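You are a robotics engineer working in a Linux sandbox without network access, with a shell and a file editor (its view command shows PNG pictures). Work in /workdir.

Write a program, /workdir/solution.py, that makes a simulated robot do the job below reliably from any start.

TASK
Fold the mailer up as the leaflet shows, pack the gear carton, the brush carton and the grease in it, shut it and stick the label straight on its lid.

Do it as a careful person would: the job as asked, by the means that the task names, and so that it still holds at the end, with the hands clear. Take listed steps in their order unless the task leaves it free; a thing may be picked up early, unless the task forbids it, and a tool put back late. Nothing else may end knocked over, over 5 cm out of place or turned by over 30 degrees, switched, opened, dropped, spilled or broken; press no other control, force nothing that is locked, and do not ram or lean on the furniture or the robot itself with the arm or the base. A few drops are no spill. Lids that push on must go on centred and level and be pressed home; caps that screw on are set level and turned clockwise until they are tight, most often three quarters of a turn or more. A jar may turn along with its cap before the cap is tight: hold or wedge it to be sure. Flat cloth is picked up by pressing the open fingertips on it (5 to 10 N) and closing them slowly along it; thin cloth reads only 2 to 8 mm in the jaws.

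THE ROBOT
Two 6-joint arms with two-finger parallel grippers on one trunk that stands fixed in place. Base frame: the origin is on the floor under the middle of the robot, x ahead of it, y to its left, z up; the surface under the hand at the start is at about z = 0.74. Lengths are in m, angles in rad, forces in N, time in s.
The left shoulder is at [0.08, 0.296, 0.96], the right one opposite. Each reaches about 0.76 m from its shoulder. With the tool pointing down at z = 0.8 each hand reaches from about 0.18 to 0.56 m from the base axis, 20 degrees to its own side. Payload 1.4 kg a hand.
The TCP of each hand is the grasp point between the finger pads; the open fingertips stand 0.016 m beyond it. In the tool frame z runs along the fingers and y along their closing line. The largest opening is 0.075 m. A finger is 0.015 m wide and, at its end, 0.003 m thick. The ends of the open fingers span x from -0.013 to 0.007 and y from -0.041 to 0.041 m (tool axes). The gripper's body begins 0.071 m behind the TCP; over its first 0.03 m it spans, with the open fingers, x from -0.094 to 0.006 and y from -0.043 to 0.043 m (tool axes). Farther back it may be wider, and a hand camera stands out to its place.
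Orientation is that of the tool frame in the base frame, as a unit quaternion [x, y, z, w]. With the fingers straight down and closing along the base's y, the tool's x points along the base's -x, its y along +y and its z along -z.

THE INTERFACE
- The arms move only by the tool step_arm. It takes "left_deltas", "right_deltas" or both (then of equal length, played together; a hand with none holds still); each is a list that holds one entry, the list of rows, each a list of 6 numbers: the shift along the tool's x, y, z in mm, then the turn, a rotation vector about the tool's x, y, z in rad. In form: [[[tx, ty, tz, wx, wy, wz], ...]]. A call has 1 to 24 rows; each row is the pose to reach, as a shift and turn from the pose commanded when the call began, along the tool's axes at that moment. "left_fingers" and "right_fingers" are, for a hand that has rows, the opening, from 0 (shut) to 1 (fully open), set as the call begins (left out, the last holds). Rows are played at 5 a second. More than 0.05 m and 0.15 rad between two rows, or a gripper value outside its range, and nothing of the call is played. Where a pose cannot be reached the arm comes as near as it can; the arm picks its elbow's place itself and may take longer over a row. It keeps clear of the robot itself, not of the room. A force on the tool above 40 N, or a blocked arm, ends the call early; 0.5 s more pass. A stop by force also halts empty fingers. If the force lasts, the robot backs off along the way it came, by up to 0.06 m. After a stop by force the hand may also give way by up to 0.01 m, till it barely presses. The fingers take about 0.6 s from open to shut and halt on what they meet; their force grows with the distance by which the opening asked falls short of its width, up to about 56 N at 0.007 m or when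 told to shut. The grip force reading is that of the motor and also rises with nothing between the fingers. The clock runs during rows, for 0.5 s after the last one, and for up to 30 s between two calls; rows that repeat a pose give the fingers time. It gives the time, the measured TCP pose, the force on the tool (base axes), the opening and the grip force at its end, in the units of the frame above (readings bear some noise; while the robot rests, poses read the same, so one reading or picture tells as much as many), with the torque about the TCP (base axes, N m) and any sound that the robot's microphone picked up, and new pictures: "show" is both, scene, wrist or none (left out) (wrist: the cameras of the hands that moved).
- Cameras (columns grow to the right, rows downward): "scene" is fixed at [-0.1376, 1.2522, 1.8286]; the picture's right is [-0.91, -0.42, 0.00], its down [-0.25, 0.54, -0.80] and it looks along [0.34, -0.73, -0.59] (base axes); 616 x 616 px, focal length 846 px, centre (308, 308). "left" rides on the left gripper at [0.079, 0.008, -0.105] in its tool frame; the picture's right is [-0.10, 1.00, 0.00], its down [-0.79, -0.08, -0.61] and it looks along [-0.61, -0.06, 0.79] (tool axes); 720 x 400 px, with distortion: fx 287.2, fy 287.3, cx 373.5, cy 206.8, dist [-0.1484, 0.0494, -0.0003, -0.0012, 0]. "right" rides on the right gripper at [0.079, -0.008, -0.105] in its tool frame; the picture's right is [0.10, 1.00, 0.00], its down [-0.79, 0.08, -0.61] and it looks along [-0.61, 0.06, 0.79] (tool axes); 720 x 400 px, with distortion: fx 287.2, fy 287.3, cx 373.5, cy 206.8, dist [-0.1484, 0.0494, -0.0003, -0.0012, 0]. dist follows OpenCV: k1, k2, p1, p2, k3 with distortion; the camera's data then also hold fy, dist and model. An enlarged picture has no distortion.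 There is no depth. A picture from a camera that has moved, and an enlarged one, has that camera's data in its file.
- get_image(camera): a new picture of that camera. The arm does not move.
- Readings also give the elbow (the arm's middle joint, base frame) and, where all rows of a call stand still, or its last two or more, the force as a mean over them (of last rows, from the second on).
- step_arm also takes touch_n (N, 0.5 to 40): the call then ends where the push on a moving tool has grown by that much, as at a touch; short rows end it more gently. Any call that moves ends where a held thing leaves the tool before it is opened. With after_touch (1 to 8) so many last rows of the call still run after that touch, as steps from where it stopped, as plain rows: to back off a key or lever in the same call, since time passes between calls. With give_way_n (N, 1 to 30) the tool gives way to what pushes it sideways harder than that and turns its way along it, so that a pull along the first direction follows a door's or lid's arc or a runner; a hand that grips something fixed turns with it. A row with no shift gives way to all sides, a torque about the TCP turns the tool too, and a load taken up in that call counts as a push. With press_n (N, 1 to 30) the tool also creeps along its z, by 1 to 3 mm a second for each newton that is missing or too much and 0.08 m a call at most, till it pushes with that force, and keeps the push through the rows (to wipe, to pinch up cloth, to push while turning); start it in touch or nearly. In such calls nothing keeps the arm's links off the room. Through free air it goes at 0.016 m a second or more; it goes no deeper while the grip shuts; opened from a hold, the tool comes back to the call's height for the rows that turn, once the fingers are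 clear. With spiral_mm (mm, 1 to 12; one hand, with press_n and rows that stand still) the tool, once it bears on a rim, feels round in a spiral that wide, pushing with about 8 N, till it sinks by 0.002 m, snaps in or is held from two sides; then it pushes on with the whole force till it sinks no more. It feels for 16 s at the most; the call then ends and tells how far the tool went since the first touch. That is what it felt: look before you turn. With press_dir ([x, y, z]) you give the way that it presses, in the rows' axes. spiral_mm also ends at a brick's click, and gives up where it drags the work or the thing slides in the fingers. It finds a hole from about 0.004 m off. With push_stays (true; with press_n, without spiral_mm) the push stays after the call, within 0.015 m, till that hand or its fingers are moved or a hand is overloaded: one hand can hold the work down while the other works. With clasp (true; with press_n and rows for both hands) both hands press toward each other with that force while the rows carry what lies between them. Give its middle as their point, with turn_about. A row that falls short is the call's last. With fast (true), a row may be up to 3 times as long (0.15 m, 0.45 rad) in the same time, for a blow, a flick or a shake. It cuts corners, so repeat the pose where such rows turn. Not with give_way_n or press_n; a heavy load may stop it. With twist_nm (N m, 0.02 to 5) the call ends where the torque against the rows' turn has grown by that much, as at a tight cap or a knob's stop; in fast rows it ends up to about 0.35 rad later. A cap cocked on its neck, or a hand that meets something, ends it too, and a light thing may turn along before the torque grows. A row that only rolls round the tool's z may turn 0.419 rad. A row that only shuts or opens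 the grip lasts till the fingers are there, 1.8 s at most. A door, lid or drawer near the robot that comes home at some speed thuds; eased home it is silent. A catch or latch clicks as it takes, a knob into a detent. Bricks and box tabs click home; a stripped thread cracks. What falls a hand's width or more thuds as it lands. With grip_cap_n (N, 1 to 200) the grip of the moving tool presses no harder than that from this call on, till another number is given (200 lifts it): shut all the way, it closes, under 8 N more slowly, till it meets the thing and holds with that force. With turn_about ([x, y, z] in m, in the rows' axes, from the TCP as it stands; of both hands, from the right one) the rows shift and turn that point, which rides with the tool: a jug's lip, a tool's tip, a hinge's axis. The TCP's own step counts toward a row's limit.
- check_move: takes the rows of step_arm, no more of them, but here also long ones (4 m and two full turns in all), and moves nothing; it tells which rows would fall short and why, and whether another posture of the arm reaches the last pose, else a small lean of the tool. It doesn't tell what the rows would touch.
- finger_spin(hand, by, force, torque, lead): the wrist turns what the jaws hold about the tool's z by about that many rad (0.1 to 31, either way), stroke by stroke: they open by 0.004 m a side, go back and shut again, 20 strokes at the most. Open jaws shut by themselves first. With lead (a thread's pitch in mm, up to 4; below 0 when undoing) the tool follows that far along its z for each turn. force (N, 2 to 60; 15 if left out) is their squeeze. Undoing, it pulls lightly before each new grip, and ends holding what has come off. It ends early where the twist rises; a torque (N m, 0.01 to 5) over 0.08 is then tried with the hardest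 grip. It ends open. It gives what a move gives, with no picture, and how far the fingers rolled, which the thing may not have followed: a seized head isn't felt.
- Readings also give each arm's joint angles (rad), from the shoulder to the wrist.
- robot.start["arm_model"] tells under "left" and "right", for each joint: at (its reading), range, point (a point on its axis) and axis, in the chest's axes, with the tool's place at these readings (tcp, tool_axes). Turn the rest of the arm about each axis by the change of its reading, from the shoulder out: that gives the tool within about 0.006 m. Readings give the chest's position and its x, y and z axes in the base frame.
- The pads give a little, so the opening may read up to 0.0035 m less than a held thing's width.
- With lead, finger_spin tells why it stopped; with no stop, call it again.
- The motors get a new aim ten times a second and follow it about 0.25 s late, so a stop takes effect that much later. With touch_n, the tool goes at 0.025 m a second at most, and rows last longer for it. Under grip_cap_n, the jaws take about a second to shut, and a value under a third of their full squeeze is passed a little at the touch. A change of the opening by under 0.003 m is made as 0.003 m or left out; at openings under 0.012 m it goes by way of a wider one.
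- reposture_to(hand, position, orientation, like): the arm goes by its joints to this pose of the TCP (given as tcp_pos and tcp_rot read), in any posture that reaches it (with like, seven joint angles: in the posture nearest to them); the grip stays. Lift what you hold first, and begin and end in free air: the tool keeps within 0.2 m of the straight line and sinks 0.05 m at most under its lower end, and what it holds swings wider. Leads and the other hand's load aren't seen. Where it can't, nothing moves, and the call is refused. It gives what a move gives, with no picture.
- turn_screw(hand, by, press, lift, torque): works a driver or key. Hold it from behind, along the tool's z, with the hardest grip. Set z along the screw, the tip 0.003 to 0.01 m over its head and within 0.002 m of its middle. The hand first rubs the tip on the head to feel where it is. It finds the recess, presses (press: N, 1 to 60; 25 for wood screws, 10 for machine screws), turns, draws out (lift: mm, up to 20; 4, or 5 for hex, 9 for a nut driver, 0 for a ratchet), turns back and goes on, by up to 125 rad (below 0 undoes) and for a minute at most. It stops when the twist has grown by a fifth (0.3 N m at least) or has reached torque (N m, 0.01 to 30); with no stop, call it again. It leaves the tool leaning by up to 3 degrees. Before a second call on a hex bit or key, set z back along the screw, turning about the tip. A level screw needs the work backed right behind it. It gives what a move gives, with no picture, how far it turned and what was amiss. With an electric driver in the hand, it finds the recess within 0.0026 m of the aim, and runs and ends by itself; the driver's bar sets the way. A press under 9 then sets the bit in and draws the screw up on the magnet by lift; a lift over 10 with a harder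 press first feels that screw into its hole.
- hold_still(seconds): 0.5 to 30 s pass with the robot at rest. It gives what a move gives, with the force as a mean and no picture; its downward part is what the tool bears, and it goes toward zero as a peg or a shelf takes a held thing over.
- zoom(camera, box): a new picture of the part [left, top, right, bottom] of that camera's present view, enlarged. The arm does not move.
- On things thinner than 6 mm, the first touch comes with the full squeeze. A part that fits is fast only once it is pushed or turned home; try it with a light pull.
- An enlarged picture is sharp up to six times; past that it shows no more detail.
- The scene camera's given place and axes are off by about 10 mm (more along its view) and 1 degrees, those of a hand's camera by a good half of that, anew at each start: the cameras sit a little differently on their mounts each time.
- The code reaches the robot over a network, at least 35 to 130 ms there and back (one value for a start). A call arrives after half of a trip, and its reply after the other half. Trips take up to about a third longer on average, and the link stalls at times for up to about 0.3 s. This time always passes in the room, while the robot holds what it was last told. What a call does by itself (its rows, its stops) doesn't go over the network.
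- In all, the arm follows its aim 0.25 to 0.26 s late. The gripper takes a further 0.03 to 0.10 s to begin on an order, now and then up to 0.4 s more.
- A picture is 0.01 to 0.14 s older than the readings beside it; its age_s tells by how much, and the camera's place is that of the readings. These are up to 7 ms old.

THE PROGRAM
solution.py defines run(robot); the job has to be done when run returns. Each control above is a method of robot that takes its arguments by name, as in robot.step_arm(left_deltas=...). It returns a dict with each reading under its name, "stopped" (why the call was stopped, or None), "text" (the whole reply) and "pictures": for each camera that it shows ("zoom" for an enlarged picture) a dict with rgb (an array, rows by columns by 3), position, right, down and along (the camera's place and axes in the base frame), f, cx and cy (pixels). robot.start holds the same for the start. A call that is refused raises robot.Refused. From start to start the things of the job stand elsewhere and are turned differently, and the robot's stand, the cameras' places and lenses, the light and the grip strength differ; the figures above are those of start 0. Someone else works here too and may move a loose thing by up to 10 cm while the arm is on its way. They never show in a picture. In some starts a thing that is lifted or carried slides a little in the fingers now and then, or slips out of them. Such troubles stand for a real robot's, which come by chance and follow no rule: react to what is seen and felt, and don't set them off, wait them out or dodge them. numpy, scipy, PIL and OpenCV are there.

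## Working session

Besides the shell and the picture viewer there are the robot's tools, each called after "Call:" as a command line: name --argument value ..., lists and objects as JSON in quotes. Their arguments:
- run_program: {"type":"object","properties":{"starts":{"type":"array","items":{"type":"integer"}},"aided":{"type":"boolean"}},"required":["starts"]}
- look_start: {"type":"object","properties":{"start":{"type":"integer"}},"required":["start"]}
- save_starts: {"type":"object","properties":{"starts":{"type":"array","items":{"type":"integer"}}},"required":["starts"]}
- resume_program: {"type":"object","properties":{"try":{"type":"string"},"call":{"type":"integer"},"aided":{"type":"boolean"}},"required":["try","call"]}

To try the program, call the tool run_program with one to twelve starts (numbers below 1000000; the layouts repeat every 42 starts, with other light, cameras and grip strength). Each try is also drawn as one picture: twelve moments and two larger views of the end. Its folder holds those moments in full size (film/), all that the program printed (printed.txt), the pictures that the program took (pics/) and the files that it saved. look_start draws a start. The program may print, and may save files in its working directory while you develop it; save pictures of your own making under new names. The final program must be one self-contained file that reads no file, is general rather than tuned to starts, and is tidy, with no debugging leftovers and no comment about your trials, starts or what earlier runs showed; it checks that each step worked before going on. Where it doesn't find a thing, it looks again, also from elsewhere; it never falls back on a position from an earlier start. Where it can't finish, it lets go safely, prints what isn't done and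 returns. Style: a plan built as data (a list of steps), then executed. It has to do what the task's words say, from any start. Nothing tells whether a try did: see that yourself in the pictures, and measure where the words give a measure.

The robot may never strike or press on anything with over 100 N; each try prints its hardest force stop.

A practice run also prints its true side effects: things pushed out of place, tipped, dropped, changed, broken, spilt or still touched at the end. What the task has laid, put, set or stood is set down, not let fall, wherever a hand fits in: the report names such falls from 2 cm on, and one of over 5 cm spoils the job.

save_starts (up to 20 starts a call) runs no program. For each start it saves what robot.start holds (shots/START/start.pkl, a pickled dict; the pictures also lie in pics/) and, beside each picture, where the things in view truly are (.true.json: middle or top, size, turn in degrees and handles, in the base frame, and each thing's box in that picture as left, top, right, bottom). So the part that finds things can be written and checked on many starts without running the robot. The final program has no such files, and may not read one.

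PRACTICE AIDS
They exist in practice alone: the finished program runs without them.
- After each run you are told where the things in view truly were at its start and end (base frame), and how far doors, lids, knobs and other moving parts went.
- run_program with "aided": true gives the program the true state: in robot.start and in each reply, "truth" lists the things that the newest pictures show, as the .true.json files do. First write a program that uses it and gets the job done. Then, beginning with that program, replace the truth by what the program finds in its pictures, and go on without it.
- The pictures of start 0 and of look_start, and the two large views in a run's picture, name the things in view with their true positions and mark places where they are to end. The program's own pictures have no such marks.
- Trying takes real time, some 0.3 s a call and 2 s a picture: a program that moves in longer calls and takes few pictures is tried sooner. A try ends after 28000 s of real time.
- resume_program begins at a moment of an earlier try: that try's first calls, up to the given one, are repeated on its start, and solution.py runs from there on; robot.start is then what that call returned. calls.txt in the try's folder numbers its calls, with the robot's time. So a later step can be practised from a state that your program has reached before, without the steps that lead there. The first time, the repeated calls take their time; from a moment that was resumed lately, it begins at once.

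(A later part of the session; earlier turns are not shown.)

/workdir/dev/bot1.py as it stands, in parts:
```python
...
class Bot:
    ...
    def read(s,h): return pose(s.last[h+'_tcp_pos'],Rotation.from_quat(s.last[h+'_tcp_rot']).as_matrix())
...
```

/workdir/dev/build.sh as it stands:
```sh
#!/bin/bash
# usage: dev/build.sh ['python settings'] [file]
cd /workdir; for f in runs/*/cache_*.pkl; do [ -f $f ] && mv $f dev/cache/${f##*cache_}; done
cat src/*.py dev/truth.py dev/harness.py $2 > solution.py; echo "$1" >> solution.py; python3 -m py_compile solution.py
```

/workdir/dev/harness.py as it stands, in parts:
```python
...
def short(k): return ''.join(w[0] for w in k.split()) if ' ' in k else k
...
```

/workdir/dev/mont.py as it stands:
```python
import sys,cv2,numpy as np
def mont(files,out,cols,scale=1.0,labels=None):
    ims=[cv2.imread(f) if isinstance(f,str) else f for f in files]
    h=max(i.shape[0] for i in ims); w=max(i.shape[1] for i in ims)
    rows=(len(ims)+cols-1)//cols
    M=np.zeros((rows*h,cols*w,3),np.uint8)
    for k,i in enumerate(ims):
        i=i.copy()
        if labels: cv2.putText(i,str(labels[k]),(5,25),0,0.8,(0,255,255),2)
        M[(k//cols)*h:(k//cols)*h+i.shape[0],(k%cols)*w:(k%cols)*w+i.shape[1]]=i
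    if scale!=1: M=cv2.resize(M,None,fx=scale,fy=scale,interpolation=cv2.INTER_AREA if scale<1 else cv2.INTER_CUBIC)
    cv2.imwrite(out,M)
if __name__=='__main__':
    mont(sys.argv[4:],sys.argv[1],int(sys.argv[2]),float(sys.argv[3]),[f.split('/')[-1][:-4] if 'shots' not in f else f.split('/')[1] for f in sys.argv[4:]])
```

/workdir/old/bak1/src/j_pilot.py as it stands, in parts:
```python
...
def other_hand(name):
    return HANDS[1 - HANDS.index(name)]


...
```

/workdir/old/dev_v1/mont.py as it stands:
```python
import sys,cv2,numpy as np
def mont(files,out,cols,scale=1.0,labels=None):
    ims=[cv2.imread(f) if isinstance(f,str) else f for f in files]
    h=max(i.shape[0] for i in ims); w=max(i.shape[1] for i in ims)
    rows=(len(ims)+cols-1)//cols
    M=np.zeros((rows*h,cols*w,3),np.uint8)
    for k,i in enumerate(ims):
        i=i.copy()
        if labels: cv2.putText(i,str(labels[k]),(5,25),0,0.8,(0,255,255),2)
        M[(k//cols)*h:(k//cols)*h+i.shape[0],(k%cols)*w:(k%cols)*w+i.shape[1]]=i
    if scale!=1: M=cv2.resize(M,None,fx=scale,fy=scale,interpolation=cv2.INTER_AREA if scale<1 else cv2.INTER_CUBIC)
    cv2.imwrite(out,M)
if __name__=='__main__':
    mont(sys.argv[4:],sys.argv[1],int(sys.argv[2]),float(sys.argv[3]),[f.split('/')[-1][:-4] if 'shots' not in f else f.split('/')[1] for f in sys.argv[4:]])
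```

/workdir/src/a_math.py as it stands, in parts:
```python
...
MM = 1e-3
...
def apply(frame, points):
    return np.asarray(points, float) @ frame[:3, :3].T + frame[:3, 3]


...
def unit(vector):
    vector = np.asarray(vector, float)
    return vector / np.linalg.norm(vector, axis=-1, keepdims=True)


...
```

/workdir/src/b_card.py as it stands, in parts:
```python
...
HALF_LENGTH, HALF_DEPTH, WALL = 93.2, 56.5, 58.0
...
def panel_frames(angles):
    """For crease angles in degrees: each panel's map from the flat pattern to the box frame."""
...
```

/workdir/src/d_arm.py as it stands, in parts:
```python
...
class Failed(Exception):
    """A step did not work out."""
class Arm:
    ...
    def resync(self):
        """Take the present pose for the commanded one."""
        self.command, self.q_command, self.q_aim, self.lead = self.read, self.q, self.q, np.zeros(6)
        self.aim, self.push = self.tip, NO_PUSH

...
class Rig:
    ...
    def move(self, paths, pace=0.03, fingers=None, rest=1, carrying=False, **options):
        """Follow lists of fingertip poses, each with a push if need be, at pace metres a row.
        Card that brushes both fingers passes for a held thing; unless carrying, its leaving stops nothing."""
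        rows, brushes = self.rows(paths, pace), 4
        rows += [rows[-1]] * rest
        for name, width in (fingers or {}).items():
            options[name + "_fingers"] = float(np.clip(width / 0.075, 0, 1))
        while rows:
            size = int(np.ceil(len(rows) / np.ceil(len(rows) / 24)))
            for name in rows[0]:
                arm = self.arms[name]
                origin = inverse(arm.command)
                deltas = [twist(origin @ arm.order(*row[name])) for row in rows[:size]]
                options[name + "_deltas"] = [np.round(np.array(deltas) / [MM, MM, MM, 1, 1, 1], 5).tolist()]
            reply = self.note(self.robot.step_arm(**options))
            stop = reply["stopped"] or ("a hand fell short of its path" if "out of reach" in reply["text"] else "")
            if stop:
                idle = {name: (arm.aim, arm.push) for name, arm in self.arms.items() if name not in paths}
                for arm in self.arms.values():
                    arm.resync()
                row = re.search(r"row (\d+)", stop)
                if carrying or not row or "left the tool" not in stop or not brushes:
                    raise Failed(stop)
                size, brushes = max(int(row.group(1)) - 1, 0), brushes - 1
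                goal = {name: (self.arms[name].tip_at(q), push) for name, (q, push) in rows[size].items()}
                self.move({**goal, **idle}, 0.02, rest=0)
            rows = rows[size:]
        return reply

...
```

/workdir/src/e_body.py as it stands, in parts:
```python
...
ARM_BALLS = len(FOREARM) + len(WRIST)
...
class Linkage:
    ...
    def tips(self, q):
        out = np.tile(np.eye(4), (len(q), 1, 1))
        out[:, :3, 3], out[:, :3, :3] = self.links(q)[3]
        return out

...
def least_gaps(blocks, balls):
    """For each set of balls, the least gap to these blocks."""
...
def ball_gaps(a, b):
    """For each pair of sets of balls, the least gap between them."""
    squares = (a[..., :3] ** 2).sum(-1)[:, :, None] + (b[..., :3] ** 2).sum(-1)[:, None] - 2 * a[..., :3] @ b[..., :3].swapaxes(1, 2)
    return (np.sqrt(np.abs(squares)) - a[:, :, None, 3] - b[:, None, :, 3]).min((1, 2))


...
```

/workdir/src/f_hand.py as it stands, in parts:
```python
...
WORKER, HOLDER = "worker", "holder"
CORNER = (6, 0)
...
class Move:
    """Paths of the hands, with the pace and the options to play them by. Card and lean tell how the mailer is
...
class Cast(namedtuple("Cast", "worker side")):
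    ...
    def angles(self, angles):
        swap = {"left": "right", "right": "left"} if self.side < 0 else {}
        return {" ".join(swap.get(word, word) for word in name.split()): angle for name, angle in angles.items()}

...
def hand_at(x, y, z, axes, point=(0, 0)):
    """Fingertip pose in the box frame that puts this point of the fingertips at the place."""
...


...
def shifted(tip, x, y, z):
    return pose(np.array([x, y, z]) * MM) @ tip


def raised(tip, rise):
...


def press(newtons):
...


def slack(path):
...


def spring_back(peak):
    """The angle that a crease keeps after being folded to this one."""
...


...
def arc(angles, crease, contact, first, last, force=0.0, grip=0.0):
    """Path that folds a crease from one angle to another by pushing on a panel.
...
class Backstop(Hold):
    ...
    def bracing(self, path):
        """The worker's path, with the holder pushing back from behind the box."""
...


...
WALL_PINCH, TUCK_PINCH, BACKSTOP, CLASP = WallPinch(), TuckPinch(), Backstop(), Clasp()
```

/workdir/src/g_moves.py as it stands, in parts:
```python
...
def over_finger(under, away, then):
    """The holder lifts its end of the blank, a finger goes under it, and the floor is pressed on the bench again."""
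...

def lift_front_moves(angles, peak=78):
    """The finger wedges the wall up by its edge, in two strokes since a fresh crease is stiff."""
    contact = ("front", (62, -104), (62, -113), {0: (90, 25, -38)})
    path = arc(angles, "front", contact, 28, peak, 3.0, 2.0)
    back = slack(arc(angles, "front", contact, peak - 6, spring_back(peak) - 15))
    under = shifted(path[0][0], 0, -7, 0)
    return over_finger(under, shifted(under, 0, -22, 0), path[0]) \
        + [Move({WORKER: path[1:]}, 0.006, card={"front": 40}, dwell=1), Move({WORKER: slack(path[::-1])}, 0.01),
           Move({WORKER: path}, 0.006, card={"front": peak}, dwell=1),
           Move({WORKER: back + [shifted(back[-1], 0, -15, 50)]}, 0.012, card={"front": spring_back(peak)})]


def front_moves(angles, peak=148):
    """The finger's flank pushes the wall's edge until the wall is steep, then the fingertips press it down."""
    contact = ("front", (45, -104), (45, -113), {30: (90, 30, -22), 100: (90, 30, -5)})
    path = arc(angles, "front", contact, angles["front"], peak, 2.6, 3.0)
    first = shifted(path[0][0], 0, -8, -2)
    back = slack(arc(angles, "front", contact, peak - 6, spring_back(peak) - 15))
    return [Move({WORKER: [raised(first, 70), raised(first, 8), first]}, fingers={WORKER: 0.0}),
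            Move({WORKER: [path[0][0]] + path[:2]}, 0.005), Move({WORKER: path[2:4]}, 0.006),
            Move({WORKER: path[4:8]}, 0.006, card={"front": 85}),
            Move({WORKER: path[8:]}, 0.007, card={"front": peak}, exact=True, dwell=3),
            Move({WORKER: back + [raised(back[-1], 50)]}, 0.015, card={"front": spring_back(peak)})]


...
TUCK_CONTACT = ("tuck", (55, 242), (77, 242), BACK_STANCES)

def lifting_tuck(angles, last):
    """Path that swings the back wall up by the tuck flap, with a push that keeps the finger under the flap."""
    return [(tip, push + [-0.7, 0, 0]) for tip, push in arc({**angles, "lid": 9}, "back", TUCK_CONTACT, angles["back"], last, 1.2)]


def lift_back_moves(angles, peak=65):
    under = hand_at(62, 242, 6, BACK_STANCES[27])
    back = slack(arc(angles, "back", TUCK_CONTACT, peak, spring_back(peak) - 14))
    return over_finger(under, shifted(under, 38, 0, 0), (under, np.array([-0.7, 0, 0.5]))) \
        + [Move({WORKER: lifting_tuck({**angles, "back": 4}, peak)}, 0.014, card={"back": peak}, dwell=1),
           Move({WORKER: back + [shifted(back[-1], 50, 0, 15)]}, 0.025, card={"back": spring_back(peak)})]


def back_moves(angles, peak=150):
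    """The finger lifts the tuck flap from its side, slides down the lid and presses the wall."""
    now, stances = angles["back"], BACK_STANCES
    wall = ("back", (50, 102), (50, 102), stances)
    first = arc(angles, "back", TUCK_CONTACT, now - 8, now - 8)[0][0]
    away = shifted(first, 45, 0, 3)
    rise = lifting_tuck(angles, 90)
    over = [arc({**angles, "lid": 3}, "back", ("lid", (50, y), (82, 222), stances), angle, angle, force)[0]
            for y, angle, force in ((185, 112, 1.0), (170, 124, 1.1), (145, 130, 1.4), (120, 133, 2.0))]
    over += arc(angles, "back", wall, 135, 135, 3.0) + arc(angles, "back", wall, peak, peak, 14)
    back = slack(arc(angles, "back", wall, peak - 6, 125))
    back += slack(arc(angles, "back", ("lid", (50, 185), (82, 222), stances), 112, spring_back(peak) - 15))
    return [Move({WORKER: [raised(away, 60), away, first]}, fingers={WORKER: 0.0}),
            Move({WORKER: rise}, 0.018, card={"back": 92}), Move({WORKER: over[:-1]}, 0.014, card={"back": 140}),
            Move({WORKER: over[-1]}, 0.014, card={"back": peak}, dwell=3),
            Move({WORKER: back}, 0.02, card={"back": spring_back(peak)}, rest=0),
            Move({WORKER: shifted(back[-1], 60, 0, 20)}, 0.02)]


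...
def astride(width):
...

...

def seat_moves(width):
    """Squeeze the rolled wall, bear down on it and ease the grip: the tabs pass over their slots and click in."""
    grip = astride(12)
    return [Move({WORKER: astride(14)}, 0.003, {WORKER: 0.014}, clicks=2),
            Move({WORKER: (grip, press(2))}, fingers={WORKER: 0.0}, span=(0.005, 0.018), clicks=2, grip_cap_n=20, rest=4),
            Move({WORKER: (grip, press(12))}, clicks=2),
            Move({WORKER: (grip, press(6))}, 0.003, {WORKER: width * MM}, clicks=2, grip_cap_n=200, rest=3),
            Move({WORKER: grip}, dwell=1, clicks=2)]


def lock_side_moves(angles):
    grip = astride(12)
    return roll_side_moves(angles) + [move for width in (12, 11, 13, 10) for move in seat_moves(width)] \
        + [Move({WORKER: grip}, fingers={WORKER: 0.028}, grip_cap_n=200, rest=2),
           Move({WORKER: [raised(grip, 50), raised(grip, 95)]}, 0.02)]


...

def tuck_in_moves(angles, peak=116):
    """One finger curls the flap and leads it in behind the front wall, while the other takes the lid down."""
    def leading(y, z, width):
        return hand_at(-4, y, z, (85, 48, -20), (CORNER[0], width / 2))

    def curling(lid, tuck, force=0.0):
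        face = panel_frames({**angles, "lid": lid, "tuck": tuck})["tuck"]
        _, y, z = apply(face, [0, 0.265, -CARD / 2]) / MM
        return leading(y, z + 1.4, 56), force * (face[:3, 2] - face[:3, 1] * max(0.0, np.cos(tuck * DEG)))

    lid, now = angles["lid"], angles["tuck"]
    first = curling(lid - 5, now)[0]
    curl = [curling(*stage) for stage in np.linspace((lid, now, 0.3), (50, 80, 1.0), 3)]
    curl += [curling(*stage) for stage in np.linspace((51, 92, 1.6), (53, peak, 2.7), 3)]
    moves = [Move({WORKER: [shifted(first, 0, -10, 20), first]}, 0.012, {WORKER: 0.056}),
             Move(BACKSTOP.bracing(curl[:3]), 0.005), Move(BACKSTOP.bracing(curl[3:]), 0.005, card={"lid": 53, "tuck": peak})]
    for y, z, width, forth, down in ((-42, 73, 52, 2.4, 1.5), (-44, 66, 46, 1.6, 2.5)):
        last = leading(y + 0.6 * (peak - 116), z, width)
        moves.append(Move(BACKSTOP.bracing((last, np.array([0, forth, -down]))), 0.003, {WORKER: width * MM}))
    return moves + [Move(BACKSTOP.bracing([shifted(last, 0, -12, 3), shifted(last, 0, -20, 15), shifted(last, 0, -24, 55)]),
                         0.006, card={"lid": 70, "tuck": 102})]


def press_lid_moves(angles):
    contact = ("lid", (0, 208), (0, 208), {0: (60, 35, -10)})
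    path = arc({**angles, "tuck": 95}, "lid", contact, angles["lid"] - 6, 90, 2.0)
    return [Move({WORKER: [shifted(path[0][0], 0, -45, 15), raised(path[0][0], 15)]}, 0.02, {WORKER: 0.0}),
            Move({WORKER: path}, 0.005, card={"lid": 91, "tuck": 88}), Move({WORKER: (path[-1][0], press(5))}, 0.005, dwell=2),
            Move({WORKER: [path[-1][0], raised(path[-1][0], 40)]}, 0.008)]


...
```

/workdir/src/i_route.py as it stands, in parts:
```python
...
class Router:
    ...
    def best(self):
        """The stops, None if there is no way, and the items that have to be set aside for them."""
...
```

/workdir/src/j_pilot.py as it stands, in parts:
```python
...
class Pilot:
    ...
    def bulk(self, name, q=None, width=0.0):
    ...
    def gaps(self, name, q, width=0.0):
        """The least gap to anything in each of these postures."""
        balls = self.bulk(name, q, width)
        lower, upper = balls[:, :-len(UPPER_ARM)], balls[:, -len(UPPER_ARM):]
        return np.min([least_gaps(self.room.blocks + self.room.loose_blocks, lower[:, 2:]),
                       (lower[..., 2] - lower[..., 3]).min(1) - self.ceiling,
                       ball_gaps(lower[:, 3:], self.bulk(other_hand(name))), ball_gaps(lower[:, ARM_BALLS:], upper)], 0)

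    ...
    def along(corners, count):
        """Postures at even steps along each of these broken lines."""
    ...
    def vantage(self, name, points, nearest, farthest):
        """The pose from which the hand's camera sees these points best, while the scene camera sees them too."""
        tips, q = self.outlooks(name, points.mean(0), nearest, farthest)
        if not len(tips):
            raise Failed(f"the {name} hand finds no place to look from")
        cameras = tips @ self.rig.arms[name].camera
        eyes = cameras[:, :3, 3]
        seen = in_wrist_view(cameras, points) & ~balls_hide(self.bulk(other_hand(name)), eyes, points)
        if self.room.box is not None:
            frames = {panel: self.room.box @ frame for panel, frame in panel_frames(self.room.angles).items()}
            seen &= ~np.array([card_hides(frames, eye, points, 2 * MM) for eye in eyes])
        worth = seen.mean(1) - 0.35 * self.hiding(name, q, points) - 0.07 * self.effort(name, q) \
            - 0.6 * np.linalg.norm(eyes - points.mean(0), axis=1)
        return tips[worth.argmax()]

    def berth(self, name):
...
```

```bash
cd /workdir; cat src/e_body.py; sed -n '/^class Chain/,$p' src/a_math.py; grep -B6 -A1 "reach left" runs/069_start1/log.txt | cut -c1-230
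```

```text
# ---------------------------------------------------------------- the arms' bulk, for many postures at once
# Link axes are those of the level posture: x along the link, y to the left, z up. Balls are (x, y, z, radius) in mm.

LEVEL = np.array([0, 0, np.pi / 2, 0, np.pi / 2, 0])
LEAST_ELBOW = 0.55
LEVEL_TOOL = np.array([[0.0, 0, 1], [0, 1, 0], [-1, 0, 0]])
FOREARM = np.array([(0, y, 0, 42) for y in (-12, 12)] + [(x, 0, 60, 42) for x in (30, 80, 130)]
                   + [(175, 0, 60, 40), (210, 0, 60, 36)] + [(245, y, 60, 35) for y in (-12, 12)]) * MM
WRIST = np.array([(35, 0, 40, 28), (74, 0, 50, 31), (74, 0, 75, 31), (74, 0, 0, 33)]) * MM
PALM = np.array([(-44, 0, z, 32) for z in (-130, -157)]
                + [(x, y, -100, 17) for x in (-82, -56, -30, -4) for y in (-31, 0, 31)]
                + [(82, 0, -122, 22), (20, 0, -133, 10), (45, 0, -133, 10)]) * MM
FINGER = np.array([(0, 0, -4, 4), (-10, 0, -14, 5), (3, 0, -14, 5), (-26, 2, -30, 7), (-12, 2, -30, 7), (2, 2, -30, 7),
                   (-42, 5, -48, 10), (-20, 5, -48, 10), (0, 5, -48, 10),
                   (-82, 10, -72, 14), (-56, 10, -70, 14), (-30, 10, -70, 14), (-4, 10, -70, 14)]) * MM
UPPER_ARM = np.array([(0, 0, z, 40) for z in np.linspace(-40, 220, 6)]) * MM
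ARM_BALLS = len(FOREARM) + len(WRIST)


def turns(axis, angles):
    """Rotation matrices about one of the three axes."""
    out = np.zeros(np.shape(angles) + (3, 3))
    i, j = (axis + 1) % 3, (axis + 2) % 3
    out[..., axis, axis] = 1
    out[..., i, i] = out[..., j, j] = np.cos(angles)
    out[..., j, i] = np.sin(angles)
    out[..., i, j] = -out[..., j, i]
    return out


def flat_poses(places):
    """Box frames on the bench from rows of x, y and heading."""
    places = np.asarray(places, float)
    out = np.zeros(places.shape[:-1] + (4, 4))
    out[..., :3, :3], out[..., :2, 3], out[..., 2:, 3] = turns(2, places[..., 2]), places[..., :2], (BENCH + CARD / 2, 1)
    return out


def hand_balls(width):
    finger = FINGER + [0, width / 2, 0, 0]
    return np.vstack([PALM, finger, finger * [1, -1, 1, 1]])


def placed(balls, origin, axes):
    """Balls of a link in the base frame, for many poses of the link."""
    out = np.empty((len(origin), len(balls), 4), np.float32)
    out[..., :3], out[..., 3] = balls[:, :3] @ axes.swapaxes(1, 2) + origin[:, None], balls[:, 3]
    return out


class Linkage:
    """An arm's kinematics in closed form. Places in the arm's upright plane are complex: out + i up."""

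    def __init__(self, chain):
        tool, points, axes = chain.forward(LEVEL)
        self.signs = np.round([axes[0, 2], 1, 1, 1, axes[4, 2], axes[5, 0]])
        self.foot, self.low, self.high = points[0, :2], chain.low.copy(), chain.high
        self.low[2] = LEAST_ELBOW
        plane = points[:, 0] - self.foot[0] + 1j * points[:, 2]
        self.shoulder, self.upper, self.fore = plane[1], plane[2] - plane[1], plane[3] - plane[2]
        self.neck = plane[4].real - plane[3].real
        self.wrist = apply(inverse(tool @ TIP), [points[4, 0], points[5, 1], points[5, 2]])

    def joints(self, tips):
        """Joint angles for fingertip poses; nan where they are too far."""
        wrist = tips[:, :3, :3] @ self.wrist + tips[:, :3, 3]
        out = wrist[:, :2] - self.foot
        swing = np.arctan2(out[:, 1], out[:, 0])
        rest = turns(2, -swing) @ tips[:, :3, :3] @ LEVEL_TOOL.T
        dip = wrap(np.arctan2(-rest[:, 2, 0], rest[:, 0, 0]) - 1) + 1
        goal = np.hypot(*out.T) + 1j * wrist[:, 2] - self.neck * np.exp(-1j * dip) - self.shoulder
        cosine = (abs(goal) ** 2 - abs(self.upper) ** 2 - abs(self.fore) ** 2) / (2 * abs(self.upper * self.fore))
        elbow = np.arccos(np.where(abs(cosine) < 0.96, cosine, np.nan)) + np.angle(self.fore / self.upper)
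        lift = np.angle(self.upper + self.fore * np.exp(-1j * elbow)) - np.angle(goal)
        return LEVEL + self.signs * np.c_[swing, lift, elbow, dip - lift - elbow, np.arcsin(rest[:, 1, 0].clip(-1, 1)),
                                          np.arctan2(-rest[:, 1, 2], rest[:, 1, 1])]

    def links(self, q):
        """Origins and axes of the upper arm, forearm, wrist and fingertips."""
        swing, lift, elbow, bend, tilt, roll = ((q - LEVEL) * self.signs).T
        plane = turns(2, swing)
        dips = np.cumsum([lift, elbow, bend], 0)
        steps = [self.shoulder + 0 * lift] + [link * np.exp(-1j * dip) for link, dip in zip((self.upper, self.fore, self.neck), dips)]
        origins = [plane[:, :, 0] * at.real[:, None] + np.c_[np.tile(self.foot, (len(q), 1)), at.imag]
                   for at in np.cumsum(steps, 0)]
        axes = [plane @ turns(1, dip) for dip in dips]
        axes.append(axes[2] @ turns(2, tilt) @ turns(0, roll) @ LEVEL_TOOL)
        origins[3] = origins[3] - axes[3] @ self.wrist
        return list(zip(origins, axes))

    def tips(self, q):
        out = np.tile(np.eye(4), (len(q), 1, 1))
        out[:, :3, 3], out[:, :3, :3] = self.links(q)[3]
        return out

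    def balls(self, q, hand, whole=False):
        """The arm with this hand as balls in the base frame: forearm and wrist first."""
        upper, fore, wrist, tip = self.links(q)
        parts = [placed(FOREARM, *fore), placed(WRIST, *wrist), placed(hand, *tip)]
        return np.concatenate(parts + ([placed(UPPER_ARM, *upper)] if whole else []), 1)

    def leeway(self, q):
        return np.nan_to_num(np.minimum(q - self.low, self.high - q).min(-1), nan=-1.0)


class Block:
    """A box-shaped obstacle."""

    def __init__(self, frame, low, high):
        self.frame, self.half = frame @ pose((np.array(low) + high) / 2), (np.array(high) - low) / 2

    @property
    def top(self):
        return self.frame[2, 3] + np.abs(self.frame[2, :3]) @ self.half

    def distances(self, points):
        """Signed distances of points, given as three rows."""
        back = inverse(self.frame).astype(np.float32)
        out = np.abs(back[:3, :3] @ points + back[:3, 3:]) - self.half.astype(np.float32)[:, None]
        inside = np.minimum(out.max(0), 0)
        np.maximum(out, 0, out=out)
        return np.sqrt(np.einsum("ij,ij->j", out, out)) + inside


def least_gaps(blocks, balls):
    """For each set of balls, the least gap to these blocks."""
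    points = np.ascontiguousarray(balls[..., :3].reshape(-1, 3).T, np.float32)
    least = np.ones(points.shape[1], np.float32)
    for block in blocks:
        np.minimum(least, block.distances(points), out=least)
    return (least.reshape(balls.shape[:2]) - balls[..., 3]).min(1)


def ball_gaps(a, b):
    """For each pair of sets of balls, the least gap between them."""
    squares = (a[..., :3] ** 2).sum(-1)[:, :, None] + (b[..., :3] ** 2).sum(-1)[:, None] - 2 * a[..., :3] @ b[..., :3].swapaxes(1, 2)
    return (np.sqrt(np.abs(squares)) - a[:, :, None, 3] - b[:, None, :, 3]).min((1, 2))


def balls_hide(balls, eyes, points):
    """For each eye with its set of balls, which points lie behind a ball."""
    rays, centres = points - eyes[:, None], balls[..., :3] - eyes[:, None]
    lengths = (rays ** 2).sum(-1)[..., None]
    along = rays @ centres.swapaxes(1, 2)
    share = (along / lengths).clip(0, 1)
    return ((centres ** 2).sum(-1)[:, None] - 2 * share * along + share ** 2 * lengths < balls[:, None, :, 3] ** 2).any(-1)


TRUNK = [Block(np.eye(4), (-0.1, -0.43, 0.795), (0.17, 0.43, 0.853)),
         Block(np.eye(4), (-0.09, -0.05, 0.85), (0.03, 0.05, 1.8)),
         Block(np.eye(4), (0.0, 0.245, 0.85), (0.125, 0.355, 1.02)),
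         Block(np.eye(4), (0.0, -0.355, 0.85), (0.125, -0.245, 1.02))]
class Chain:
    """Kinematics of one arm in the base frame."""

    def __init__(self, model, chest):
        self.used = [k for k, axis in enumerate(model["axis"]) if np.any(axis)]
        self.axis = unit(np.array(model["axis"])[self.used] @ chest[:3, :3].T)
        self.point = apply(chest, np.array(model["point"])[self.used])
        self.at = np.array(model["at"])[self.used]
        self.low, self.high = np.array(model["range"])[self.used].T
        u, _, vt = np.linalg.svd(np.array(model["tool_axes"]).T)
        self.tool = chest @ pose(model["tcp"], u @ vt)

    def forward(self, q):
        """Tool pose, and a point on and the direction of each joint's axis."""
        frame, points, axes = np.eye(4), [], []
        for point, axis, angle in zip(self.point, self.axis, q - self.at):
            points.append(apply(frame, point))
            axes.append(frame[:3, :3] @ axis)
            frame = frame @ hinge(point, axis, angle)
        return frame @ self.tool, np.array(points), np.array(axes)

    def solve(self, target, q):
        """Joint angles near q for a tool pose, and their distance from the joints' ends."""
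        q = np.array(q, float)
        for _ in range(40):
            tool, points, axes = self.forward(q)
            error = np.r_[target[:3, 3] - tool[:3, 3], 0.2 * rotvec(target[:3, :3] @ tool[:3, :3].T)]
            if np.linalg.norm(error) < 2e-5:
                return q, min((q - self.low).min(), (self.high - q).min())
            jacobian = np.vstack([np.cross(axes, tool[:3, 3] - points).T, 0.2 * axes.T])
            step = np.linalg.solve(jacobian.T @ jacobian + 1e-5 * np.eye(6), jacobian.T @ error)
            q += step * min(1.0, 0.4 / np.abs(step).max())
        return q, -1.0
     . 332 L [-226 30 75] m[3 0 1] F[1 0 -1] w75.0  box[-0.2 -3.2 -0.0]
   notice brush carton 333 [299 128 122] [0.1 0.7 -179.7]
     . 334 L [-226 28 41] m[3 2 0] F[1 1 -2] w75.0  box[-0.2 -3.2 -0.0]
     . 335 L [-226 28 6] m[3 1 1] F[1 0 -1] w75.0  box[-0.2 -3.2 -0.0]
     . 336 L [-228 28 4] m[5 2 2] F[0 -0 1] w49.6  box[-0.2 -3.2 -0.0]
     . 337 L [-226 30 40] m[3 0 2] F[0 0 0] w49.6  box[-0.2 -3.2 -0.0]
   reach left -1.0 [-0.49 -0.47 1.08 2.45 0.34 -2.44] near [0.40 -0.80 1.38 1.28 0.98 -1.18] ideal [0.77 -0.81 1.48 1.20 1.30 -1.05] err [-0.00 0.00 0.00 0.03 -0.04 -0.03]
!!!! Setback at 'pack the three items': the left hand can't reach [0.18 0.16 1.26]
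```

```bash
cd /workdir; sed -n '76,100p' runs/069_start12/log.txt | cut -c1-150; grep ">> 66" runs/069_start12/log.txt; sed -n '64,82p' runs/069_start12/calls.txt | tr '\n' ';'; ls runs/069_start12/pics | grep png | tr '\n' ' '; ls runs/069_start12/film | tr '\n' ' '
```

```text
  take L-1 Bridge 88
   measure [91, 92] [406 50 16] moved[0.0 0.0 -0.0] 
     . 93 R [-94 0 16] m[2 -0 -3] F[1 -0 0] w48.4  box[0.0 0.0 -0.0]
     . 94 R [-93 -1 9] m[1 1 -1] F[0 -0 0] w48.4  box[0.0 0.0 -0.0]
   felt [-0.2 0.7 0.0] 97
     . 98 R [-92 0 4] m[-0 -0 1] F[-0 -0 -5] w34.2  box[0.9 0.6 -0.3]
     . 99 R [-92 -0 4] m[0 -0 -0] F[-0 0 -0] w34.2  box[0.8 0.4 -0.3]
  carry to [446 30 1] 99
     . 100 R [-58 57 4] m[0 -1 -1] F[-0 0 -1] w34.2  box[30.2 33.5 -14.6]
     . 101 R [-92 0 4] m[0 -0 -1] F[-0 0 -1] w34.2  box[-1.1 0.5 0.4]
   measure [103, 104, 105] [446 31 2] moved[-1.1 0.5 0.4] 
  set aside grease 105
     . 106 R [-91 1 4] m[0 -1 -0] F[-0 0 -0] w50.1  box[0.4 0.4 -0.4]
     . 107 R [-92 2 76] m[1 -2 -2] F[-0 0 -1] w50.1  box[0.4 0.4 -0.4]
     . 111 L [-254 -59 70] m[26 38 5] F[6 5 -5] w67.9  box[0.5 0.3 -0.5]
   notice grease 112 [486 267 140] [-3.9 -0.9 59.4]
     . 114 L [-261 8 59] m[27 37 16] F[6 6 1] w67.9  box[0.5 0.3 -0.5]
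   notice grease 115 [486 269 140] [-3.6 1.6 59.4]
     . 116 L [-268 2 27] m[32 45 13] F[7 6 1] w67.8  box[0.5 0.3 -0.5]
     . 117 L [-276 -8 9] m[39 54 -3] F[7 6 -5] w67.5  box[0.5 0.3 -0.5]
     . 118 L [-272 4 0] m[36 42 5] F[7 5 -1] w0.4  box[0.5 0.3 -0.5]
!!!! Setback at 'lift the front wall': the left hand has no proper grip
## end call 118 t 327 pics 23 cpu 118 real 465
   >> 66 right hand out of reach, approached as far as the arm can: row 15 (row 15: the arm would meet the other arm; short by 0.
64 163.8 s step_arm;65 168.4 s step_arm;66 172.0 s step_arm;67 173.4 s step_arm;68 174.3 s step_arm;69 175.3 s step_arm;70 176.3 s step_arm;71 180.8 s step_arm;72 184.8 s step_arm;73 184.8 s get_image;74 184.9 s zoom;75 219.0 s step_arm;76 220.2 s step_arm;77 220.3 s get_image;78 221.3 s step_arm;79 223.1 s step_arm;80 229.3 s step_arm;81 230.9 s step_arm;82 231.8 s step_arm;000_left.png 000_right.png 000_scene.png 004_scene.png 008_right.png 009_zoom.png 024_left.png 025_zoom.png 026_right.png 035_left.png 036_zoom.png 065_right.png 066_zoom.png 067_left.png 094_left.png 095_zoom.png 099_left.png 110_right.png 111_zoom.png 115_right.png 116_zoom.png 128_left.png 129_zoom.png 130_right.png 138_left.png 142_left.png 00_0s.png 01_40s.png 02_52s.png 03_71s.png 04_92s.png 05_105s.png 06_129s.png 07_144s.png 08_173s.png 09_231s.png 10_258s.png 11_327s.png 
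```

```bash
cd /workdir; python3 dev/mont.py /tmp/m.png 2 0.8 runs/069_start12/film/07_144s.png runs/069_start12/film/08_173s.png
```

```text
(no output)
```

View /tmp/m.png

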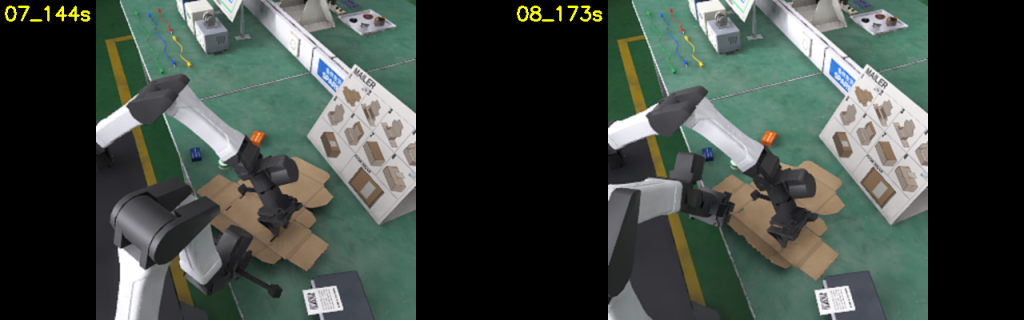

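```bash
cd /workdir; cp -r src old/src_v2; cat > /tmp/p.py <<'E'
import re
def sub(f,a,b):
    s=open(f).read(); assert s.count(a)==1,(f,a,s.count(a)); open(f,'w').write(s.replace(a,b))
def cut(f,a,z,b):
    s=open(f).read(); i=s.index(a); j=s.index(z,i+1) if z else len(s); open(f,'w').write(s[:i]+b+s[j:])
E
cat > /tmp/e.py <<'E'
exec(open('/tmp/p.py').read())
g='src/g_moves.py'
cut(g,'def lift_front_moves','def front_moves','''def lift_front_moves(angles, peak=78):
    """The finger wedges the wall up by its edge; twice, since a fresh crease is stiff."""
    contact = ("front", (62, -104), (62, -113), {0: (90, 25, -38)})
    path = arc(angles, "front", contact, 28, peak, 3.0, 2.0)
    back = slack(arc(angles, "front", contact, peak - 6, spring_back(peak) - 15))
    under = shifted(path[0][0], 0, -7, 0)
    lift = over_finger(under, shifted(under, 0, -22, 0), path[0])
    return lift + [Move({WORKER: path[1:]}, 0.006, card={"front": 40}, dwell=1), Move({WORKER: slack(path[::-1])}, 0.01)] \\
        + lift[1:] + [Move({WORKER: path[1:]}, 0.006, card={"front": peak}, dwell=1),
                      Move({WORKER: back + [shifted(back[-1], 0, -15, 50)]}, 0.012, card={"front": spring_back(peak)})]


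''')
sub(g,'Move({WORKER: slack(path[::-1])}, 0.01)]','Move({WORKER: back + [away]}, 0.01)]')
sub(g,'    lift = over_finger(under, shifted(under, 0, -22, 0), path[0])\n','    away = shifted(under, 0, -22, 0)\n    lift = over_finger(under, away, path[0])\n')
cut(g,'def lifting_tuck','def lift_back_moves','''def lifting_tuck(angles, last, contact=TUCK_CONTACT, inward=0.7):
    """Path that swings the back wall up by the tuck flap, with a push that keeps the finger under the flap."""
    return [(tip, push + [-inward, 0, 0]) for tip, push in arc({**angles, "lid": 9}, "back", contact, angles["back"], last, 1.2)]


''')
sub(g,'''    first = arc(angles, "back", TUCK_CONTACT, now - 8, now - 8)[0][0]
    away = shifted(first, 45, 0, 3)
    rise = lifting_tuck(angles, 90)
''','''    deep = ("tuck", (36, 240), (77, 240), stances)
    first = arc(angles, "back", deep, now - 7, now - 7)[0][0]
    away = shifted(first, 62, 0, 3)
    rise = lifting_tuck(angles, 90, deep, 0.3)
''')
sub(g,'Move({WORKER: rise}, 0.018, card={"back": 92}),','Move({WORKER: rise[:3]}, 0.012), Move({WORKER: rise[3:5]}, 0.012), Move({WORKER: rise[5:]}, 0.016, card={"back": 92}),\n           ')
cut(g,'def seat_moves','def lock_side_moves','''def seat_moves(squeeze, width):
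    """Bear down on the rolled wall and ease the grip: the sliding fingers draw the tabs into their slots."""
    grip = astride(12)
    return [Move({WORKER: astride(14)}, 0.003, {WORKER: 0.014}, clicks=2),
            Move({WORKER: (grip, press(2))}, fingers={WORKER: 0.0}, span=(0.005, 0.018), clicks=2, grip_cap_n=20, rest=4),
            Move({WORKER: (grip, press(12))}, clicks=2),
            Move({WORKER: (grip, press(12))}, fingers={WORKER: 0.0}, clicks=2, grip_cap_n=squeeze, rest=4),
            Move({WORKER: (grip, press(6))}, 0.003, {WORKER: width * MM}, clicks=2, grip_cap_n=200, rest=3),
            Move({WORKER: grip}, dwell=1, clicks=2)]


''')
sub(g,'[move for width in (12, 11, 13, 10) for move in seat_moves(width)]','[move for ease in ((5, 12), (3, 11), (7, 13), (4, 10)) for move in seat_moves(*ease)]')
cut(g,'def tuck_in_moves','def press_lid_moves','''def tuck_in_moves(angles, peak=116):
    """One finger curls the flap by its edge and leads it in behind the front wall, while the other takes the lid down."""
    def leading(y, z, width, roll=-20):
        return hand_at(-4, y, z, (85, 48, roll), (CORNER[0], width / 2))

    def curling(lid, tuck, roll, force):
        edge = apply(panel_frames({**angles, "lid": lid, "tuck": tuck})["tuck"], [0, 0.2755, 0])
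        tip = leading(edge[1] / MM - 1.4 - roll / 4.5, edge[2] / MM - 10, 74, roll)
        return tip, force * unit(np.array([0, HALF_DEPTH, WALL]) * MM - edge)

    curl = [curling(*stage) for stage in np.linspace((angles["lid"], angles["tuck"], -6, 0.8), (45, peak, -20, 2.8), 9)]
    first = shifted(curl[0][0], 0, -12, 0)
    moves = [Move({WORKER: [raised(first, 45), first]}, 0.012, {WORKER: 0.074}),
             Move(BACKSTOP.bracing(curl[:5]), 0.005), Move(BACKSTOP.bracing(curl[5:]), 0.005, card={"lid": 45, "tuck": peak})]
    for y, z, width, forth, down in ((-38, 79, 62, 2.6, 0.8), (-42, 73, 52, 2.4, 1.5), (-44, 66, 46, 1.6, 2.5)):
        last = leading(y + 0.6 * (peak - 116), z, width)
        moves.append(Move(BACKSTOP.bracing((last, np.array([0, forth, -down]))), 0.003, {WORKER: width * MM}))
    return moves + [Move(BACKSTOP.bracing([shifted(last, 0, -12, 3), shifted(last, 0, -20, 15), shifted(last, 0, -24, 55)]),
                         0.006, card={"lid": 70, "tuck": 102})]


''')
p='src/j_pilot.py'
sub(p,'''        return np.min([least_gaps(self.room.blocks + self.room.loose_blocks, lower[:, 2:]),
                       (lower[..., 2] - lower[..., 3]).min(1) - self.ceiling,
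                       ball_gaps(lower[:, 3:], self.bulk(other_hand(name))), ball_gaps(lower[:, ARM_BALLS:], upper)], 0)''',
'''        over_shoulder = np.linalg.norm(lower[:, ARM_BALLS - 1, :2] - self.rig.arms[name].linkage.foot, axis=1) - 0.08
        return np.min([least_gaps(self.room.blocks + self.room.loose_blocks, lower[:, 2:]),
                       (lower[..., 2] - lower[..., 3]).min(1) - self.ceiling, over_shoulder,
                       ball_gaps(lower[:, 3:], self.bulk(other_hand(name))) - 0.012, ball_gaps(lower[:, ARM_BALLS:], upper)], 0)''')
sub(p,'''        return tips[worth.argmax()]
''','''        best = np.argsort(-worth)[:16]
        direct = self.along(np.stack([np.tile(self.rig.arms[name].posture, (len(best), 1)), q[best]], 1), 10)
        gaps = self.gaps(name, direct.reshape(-1, 6)).reshape(len(best), -1)
        return tips[best[(worth[best] - 8 * (np.minimum(gaps[:, 0], 0.02) - gaps.min(1)).clip(0, 0.04)).argmax()]]
''')
d='src/d_arm.py'
sub(d,'''            stop = reply["stopped"] or ("a hand fell short of its path" if "out of reach" in reply["text"] else "")
            if stop:
''','''            stop, short = reply["stopped"], [name for name in paths if name + " hand out of reach" in reply["text"]]
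            if short and not stop:
                for name in short:
                    self.arms[name].resync()
                raise Failed(f"the {short[0]} hand fell short of its path")
            if stop:
''')
E
python3 /tmp/e.py; dev/build.sh ""; (python3 dev/dry.py 12 >/tmp/d12.txt 2>&1 &  python3 dev/dry.py 2 > /tmp/d2.txt 2>&1; wait); tail -3 /tmp/d12.txt /tmp/d2.txt; for s in 12 2; do grep -h "!!\|reach\|## end\|Trace" /tmp/dry/$s/log.txt; sed -n '4,18p' /tmp/dry/$s/log.txt; done; cat src/k_things.py
```

```text
## end call 579 t 1141 pics 120 cpu 70 real 71
        lift the front wall            R+1 Bridge [415 3 25] 21 ['L-1 Bridge 2']
        lift the back wall             L-1 Bridge [375 3 18] 23 ['L-1 Bridge 3']
        raise the front wall           R+1 Pin [375 3 18] 23 
        raise the back wall            L-1 Pin [375 3 18] 15 
        turn in the right ears         R+1 WallPinch [435 3 -35] 22 ['R+1 WallPinch 8']
        turn in the left ears          L-1 WallPinch [355 -97 3] 19 ['L-1 WallPinch 6']
        roll and lock the left wall    L-1 WallPinch [375 -77 -5] 25 ['L-1 WallPinch 2']
        roll and lock the right wall   R+1 WallPinch [355 -17 3] 21 ['R+1 WallPinch 4']
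        pack the three items           L-1 - [395 -77 25] 22 ['R+1 WallPinch 4']
        turn in the lid's right wing   R+1 TuckPinch [375 -77 3] 24 ['R+1 WallPinch 4']
        turn in the lid's left wing    L-1 TuckPinch [375 -77 3] 23 
        lower the lid                  L-1 - [375 -77 3] 41 
        tuck the flap in               R+1 Backstop [375 -77 3] 31 
        press the lid home             L-1 - [375 -77 3] 41 
        stick the label on             R+1 - [375 -77 3] 36 
## end call 582 t 1119 pics 121 cpu 85 real 85
        lift the front wall            L-1 Bridge [354 -118 -49] 35 ['L-1 Bridge 3']
        lift the back wall             R+1 Bridge [354 -78 -34] 19 ['L-1 Bridge 3']
        raise the front wall           L-1 Pin [354 -78 -34] 39 
        raise the back wall            R+1 Pin [354 -78 -34] 26 
        turn in the right ears         R+1 WallPinch [394 -78 -26] 20 ['R+1 WallPinch 3']
        turn in the left ears          L-1 WallPinch [494 -178 4] 18 ['L-1 WallPinch 6']
        roll and lock the left wall    L-1 WallPinch [494 -178 4] 29 
        roll and lock the right wall   R+1 WallPinch [374 -58 34] 26 ['R+1 WallPinch 7']
        pack the three items           L-1 - [334 -98 19] 24 ['L-1 WallPinch 3']
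        turn in the lid's right wing   R+1 TuckPinch [374 -58 4] 31 ['L-1 WallPinch 3']
        turn in the lid's left wing    L-1 TuckPinch [374 -58 4] 25 
        lower the lid                  L-1 - [374 -58 4] 52 
        tuck the flap in               L-1 Backstop [374 -58 4] 27 
        press the lid home             L-1 - [374 -58 4] 68 
        stick the label on             R-1 - [394 -38 11] 23 ['L-1 Clasp 2']


# ---------------------------------------------------------------- finding the things on the bench

def _cuboid(x, y, z):
    return np.array([(i * x / 2, j * y / 2, k * z) for i in (1, -1) for j in (1, -1) for k in (0, 1)]) * MM


def _disc(diameter, z):
    return np.array([(np.cos(a) * diameter / 2, np.sin(a) * diameter / 2, z) for a in np.arange(32) * np.pi / 16]) * MM


def orange(rgb):
    return (rgb[..., 0] - rgb[..., 1]) / (rgb[..., 0] + rgb[..., 1] + 20)


def blue(rgb):
    return (rgb[..., 2] - rgb[..., 1]) / (rgb[..., 2] + rgb[..., 1] + 20)


def white(rgb):
    return rgb.min(-1) / 255


def vivid_green(rgb):
    return (rgb[..., 1] - rgb[..., ::2].max(-1)) / (rgb[..., 1] + 20)


# shape: the points, from the middle of the thing's foot, whose outline shows in the tint once 3.5 mm are pared off.
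Kind = namedtuple("Kind", "size shape tint levels ring")
PARING, GREYS = 3.5 * MM, (0.26, 0.34, 0.43, 0.53, 0.64, 0.76)
KINDS = {
    "gear carton": Kind((0.056, 0.040, 0.020), _cuboid(49, 33, 20), orange, (0.03, 0.1, 0.17, 0.22), None),
    "brush carton": Kind((0.050, 0.034, 0.018), _cuboid(43, 27, 18), blue, (-0.02, 0.02, 0.06, 0.11), None),
    "grease": Kind((0.042, 0.042, 0.020), _disc(28, 20), white, GREYS, np.vstack([_disc(39.5, 20), _disc(42, 18)])),
    "label": Kind((0.056, 0.080, 0.0752), _cuboid(49, 73, 0) + UP * 0.0752, white, GREYS, None),
}
ITEMS = ("gear carton", "brush carton", "grease")
YAWS = np.arange(0, 180, 0.5) * DEG
COMPASS = np.array([np.cos(np.arange(48) * np.pi / 24), np.sin(np.arange(48) * np.pi / 24)])


def match_outline(outline, eye, shape, ground):
    """The pose at which a shape shows this outline on the plane of its top, and the misfit."""
    middle = np.r_[(outline.min(0) + outline.max(0)) / 2, ground]
    rays = shape @ turns(2, -YAWS) + middle - eye
    shown = (eye + rays * (ground + shape[:, 2].max() - eye[2]) / rays[..., 2:])[..., :2]
    misfit = (outline @ COMPASS).max(0) - (shown @ COMPASS).max(1)
    shift = misfit @ COMPASS.T * 2 / COMPASS.shape[1]
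    rest = misfit - shift @ COMPASS
    rest = np.sqrt(rest.var(1) + (0.4 * rest.mean(1)) ** 2)
    k = rest.argmin()
    return flat_pose(*middle[:2] + shift[k], YAWS[k], ground), rest[k]


def spot(view, kind, low, high, ground=BENCH):
    """The pose of the best match of a thing between two corners of the bench, or None."""
    eye, best = view.frame[:3, 3], (None, 1.0)
    low, high = np.array(low) - 0.05, np.array(high) + 0.05
    cell = max(0.5 * MM, np.sqrt(np.prod(high - low)) / 800)
    rgb, seen = top_view(view, view.frame, ground + kind.size[2], low, ((high - low) / cell).astype(int)[::-1], cell)
    tint, area = kind.tint(rgb), np.prod(np.ptp(kind.shape[:, :2], axis=0)) / cell ** 2
    for level in kind.levels:
        mask = ((tint > level) & seen).astype(np.uint8)
        cv2.drawContours(mask, cv2.findContours(mask, cv2.RETR_EXTERNAL, cv2.CHAIN_APPROX_SIMPLE)[0], -1, 1, -1)
        core = cv2.distanceTransform(mask, cv2.DIST_L2, cv2.DIST_MASK_PRECISE) > PARING / cell
        for contour in cv2.findContours(core.astype(np.uint8), cv2.RETR_EXTERNAL, cv2.CHAIN_APPROX_SIMPLE)[0]:
            hull = cv2.convexHull(contour)
            if not (0.45 * area < cv2.contourArea(hull) < min(3 * area, 1.25 * cv2.contourArea(contour))):
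                continue
            place, misfit = match_outline(low + hull[:, 0] * cell, eye, kind.shape, ground)
            if kind.ring is not None:
                ring = view.colours(view.project(apply(place, kind.ring))[None])
                misfit += np.percentile(vivid_green(ring), 80) < 0.26
            if misfit < min(best[1], 0.9 * MM + 0.5 * np.linalg.norm(eye - place[:3, 3]) / view.f[0]):
                best = place, misfit
    return best[0]


def bench_limits(views):
    """The x of the bench's front edge, and the leaflet that stands at its back; None for what doesn't show."""
    cell, origin, shape = 0.003, np.array([0.08, -0.6]), (400, 280)
    bench, paper, trim = np.zeros((3,) + shape, bool)
    for view in views:
        rgb, seen = top_view(view, view.frame, BENCH, origin, shape, cell)
        green = is_bench(rgb) & (vivid_green(rgb) < 0.27) & (rgb[..., 0] < 0.85 * rgb[..., 1]) & seen
        pale = (rgb.min(-1) > 0.72 * rgb.max(-1)) & (rgb.max(-1) > 100) & seen & ~green
        bench |= cv2.morphologyEx(green.astype(np.uint8), cv2.MORPH_OPEN, np.ones((5, 5), np.uint8)) > 0
        paper |= pale & ~np.roll(pale, 1, 1) & np.roll(pale, -2, 1) & np.roll(green, 3, 1) & np.roll(green, 6, 1)
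        ridge = rgb[..., 0] - np.maximum(np.roll(rgb[..., 0], 2, 1), np.roll(rgb[..., 0], -2, 1) + 8) > 10
        trim |= ridge & ~is_card(rgb) & np.roll(seen, 3, 1) & np.roll(green, -3, 1) & np.roll(green, -6, 1)
    votes = (trim | np.roll(trim, -1, 1)).sum(0)[:120]
    edge = origin[0] + (votes.argmax() + 1) * cell if votes.max() > 35 else None
    points = origin + cell * np.argwhere(paper)[:, ::-1]
    points = points[(points[:, 0] > 0.5) & (np.abs(points[:, 1]) < 0.35)]
    lines = []
    for yaw in np.arange(-20, 20.1, 0.5) * DEG:
        steps = (points @ [np.cos(yaw), np.sin(yaw)] / cell).astype(int)
        votes = np.convolve(np.bincount(steps, minlength=320), [0.7, 1, 0.7], "same")
        lines += [(count, (step + 0.5) * cell, yaw) for step, count in enumerate(votes) if count > 35]
    if not lines:
        return edge, None
    nearest = min(distance for count, distance, _ in lines if count > 0.55 * max(lines)[0])
    _, distance, yaw = max(line for line in lines if line[1] < nearest + 0.02)
    foot = flat_pose(0, 0, yaw, BENCH) @ pose([distance, 0, 0])
    across = np.arange(-0.5, 0.5, cell)
    cells = ((apply(foot, np.c_[0 * across + 0.012, across, 0 * across])[:, :2] - origin) / cell).astype(int)
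    free = across[bench[cells[:, 1].clip(0, shape[0] - 1), cells[:, 0].clip(0, shape[1] - 1)]]
    local = apply(inverse(foot), np.c_[points, np.zeros(len(points))])
    middle = np.median(local[np.abs(local[:, 0]) < 0.005, 1])
    first, last = free[free < middle - 0.05].max(initial=-0.35), free[free > middle + 0.05].min(initial=0.35)
    return edge, Thing(foot @ pose([0.075, (first + last) / 2, 0]), (0.15, last - first + 0.02, 0.3))tail: option used in invalid context -- 3
```

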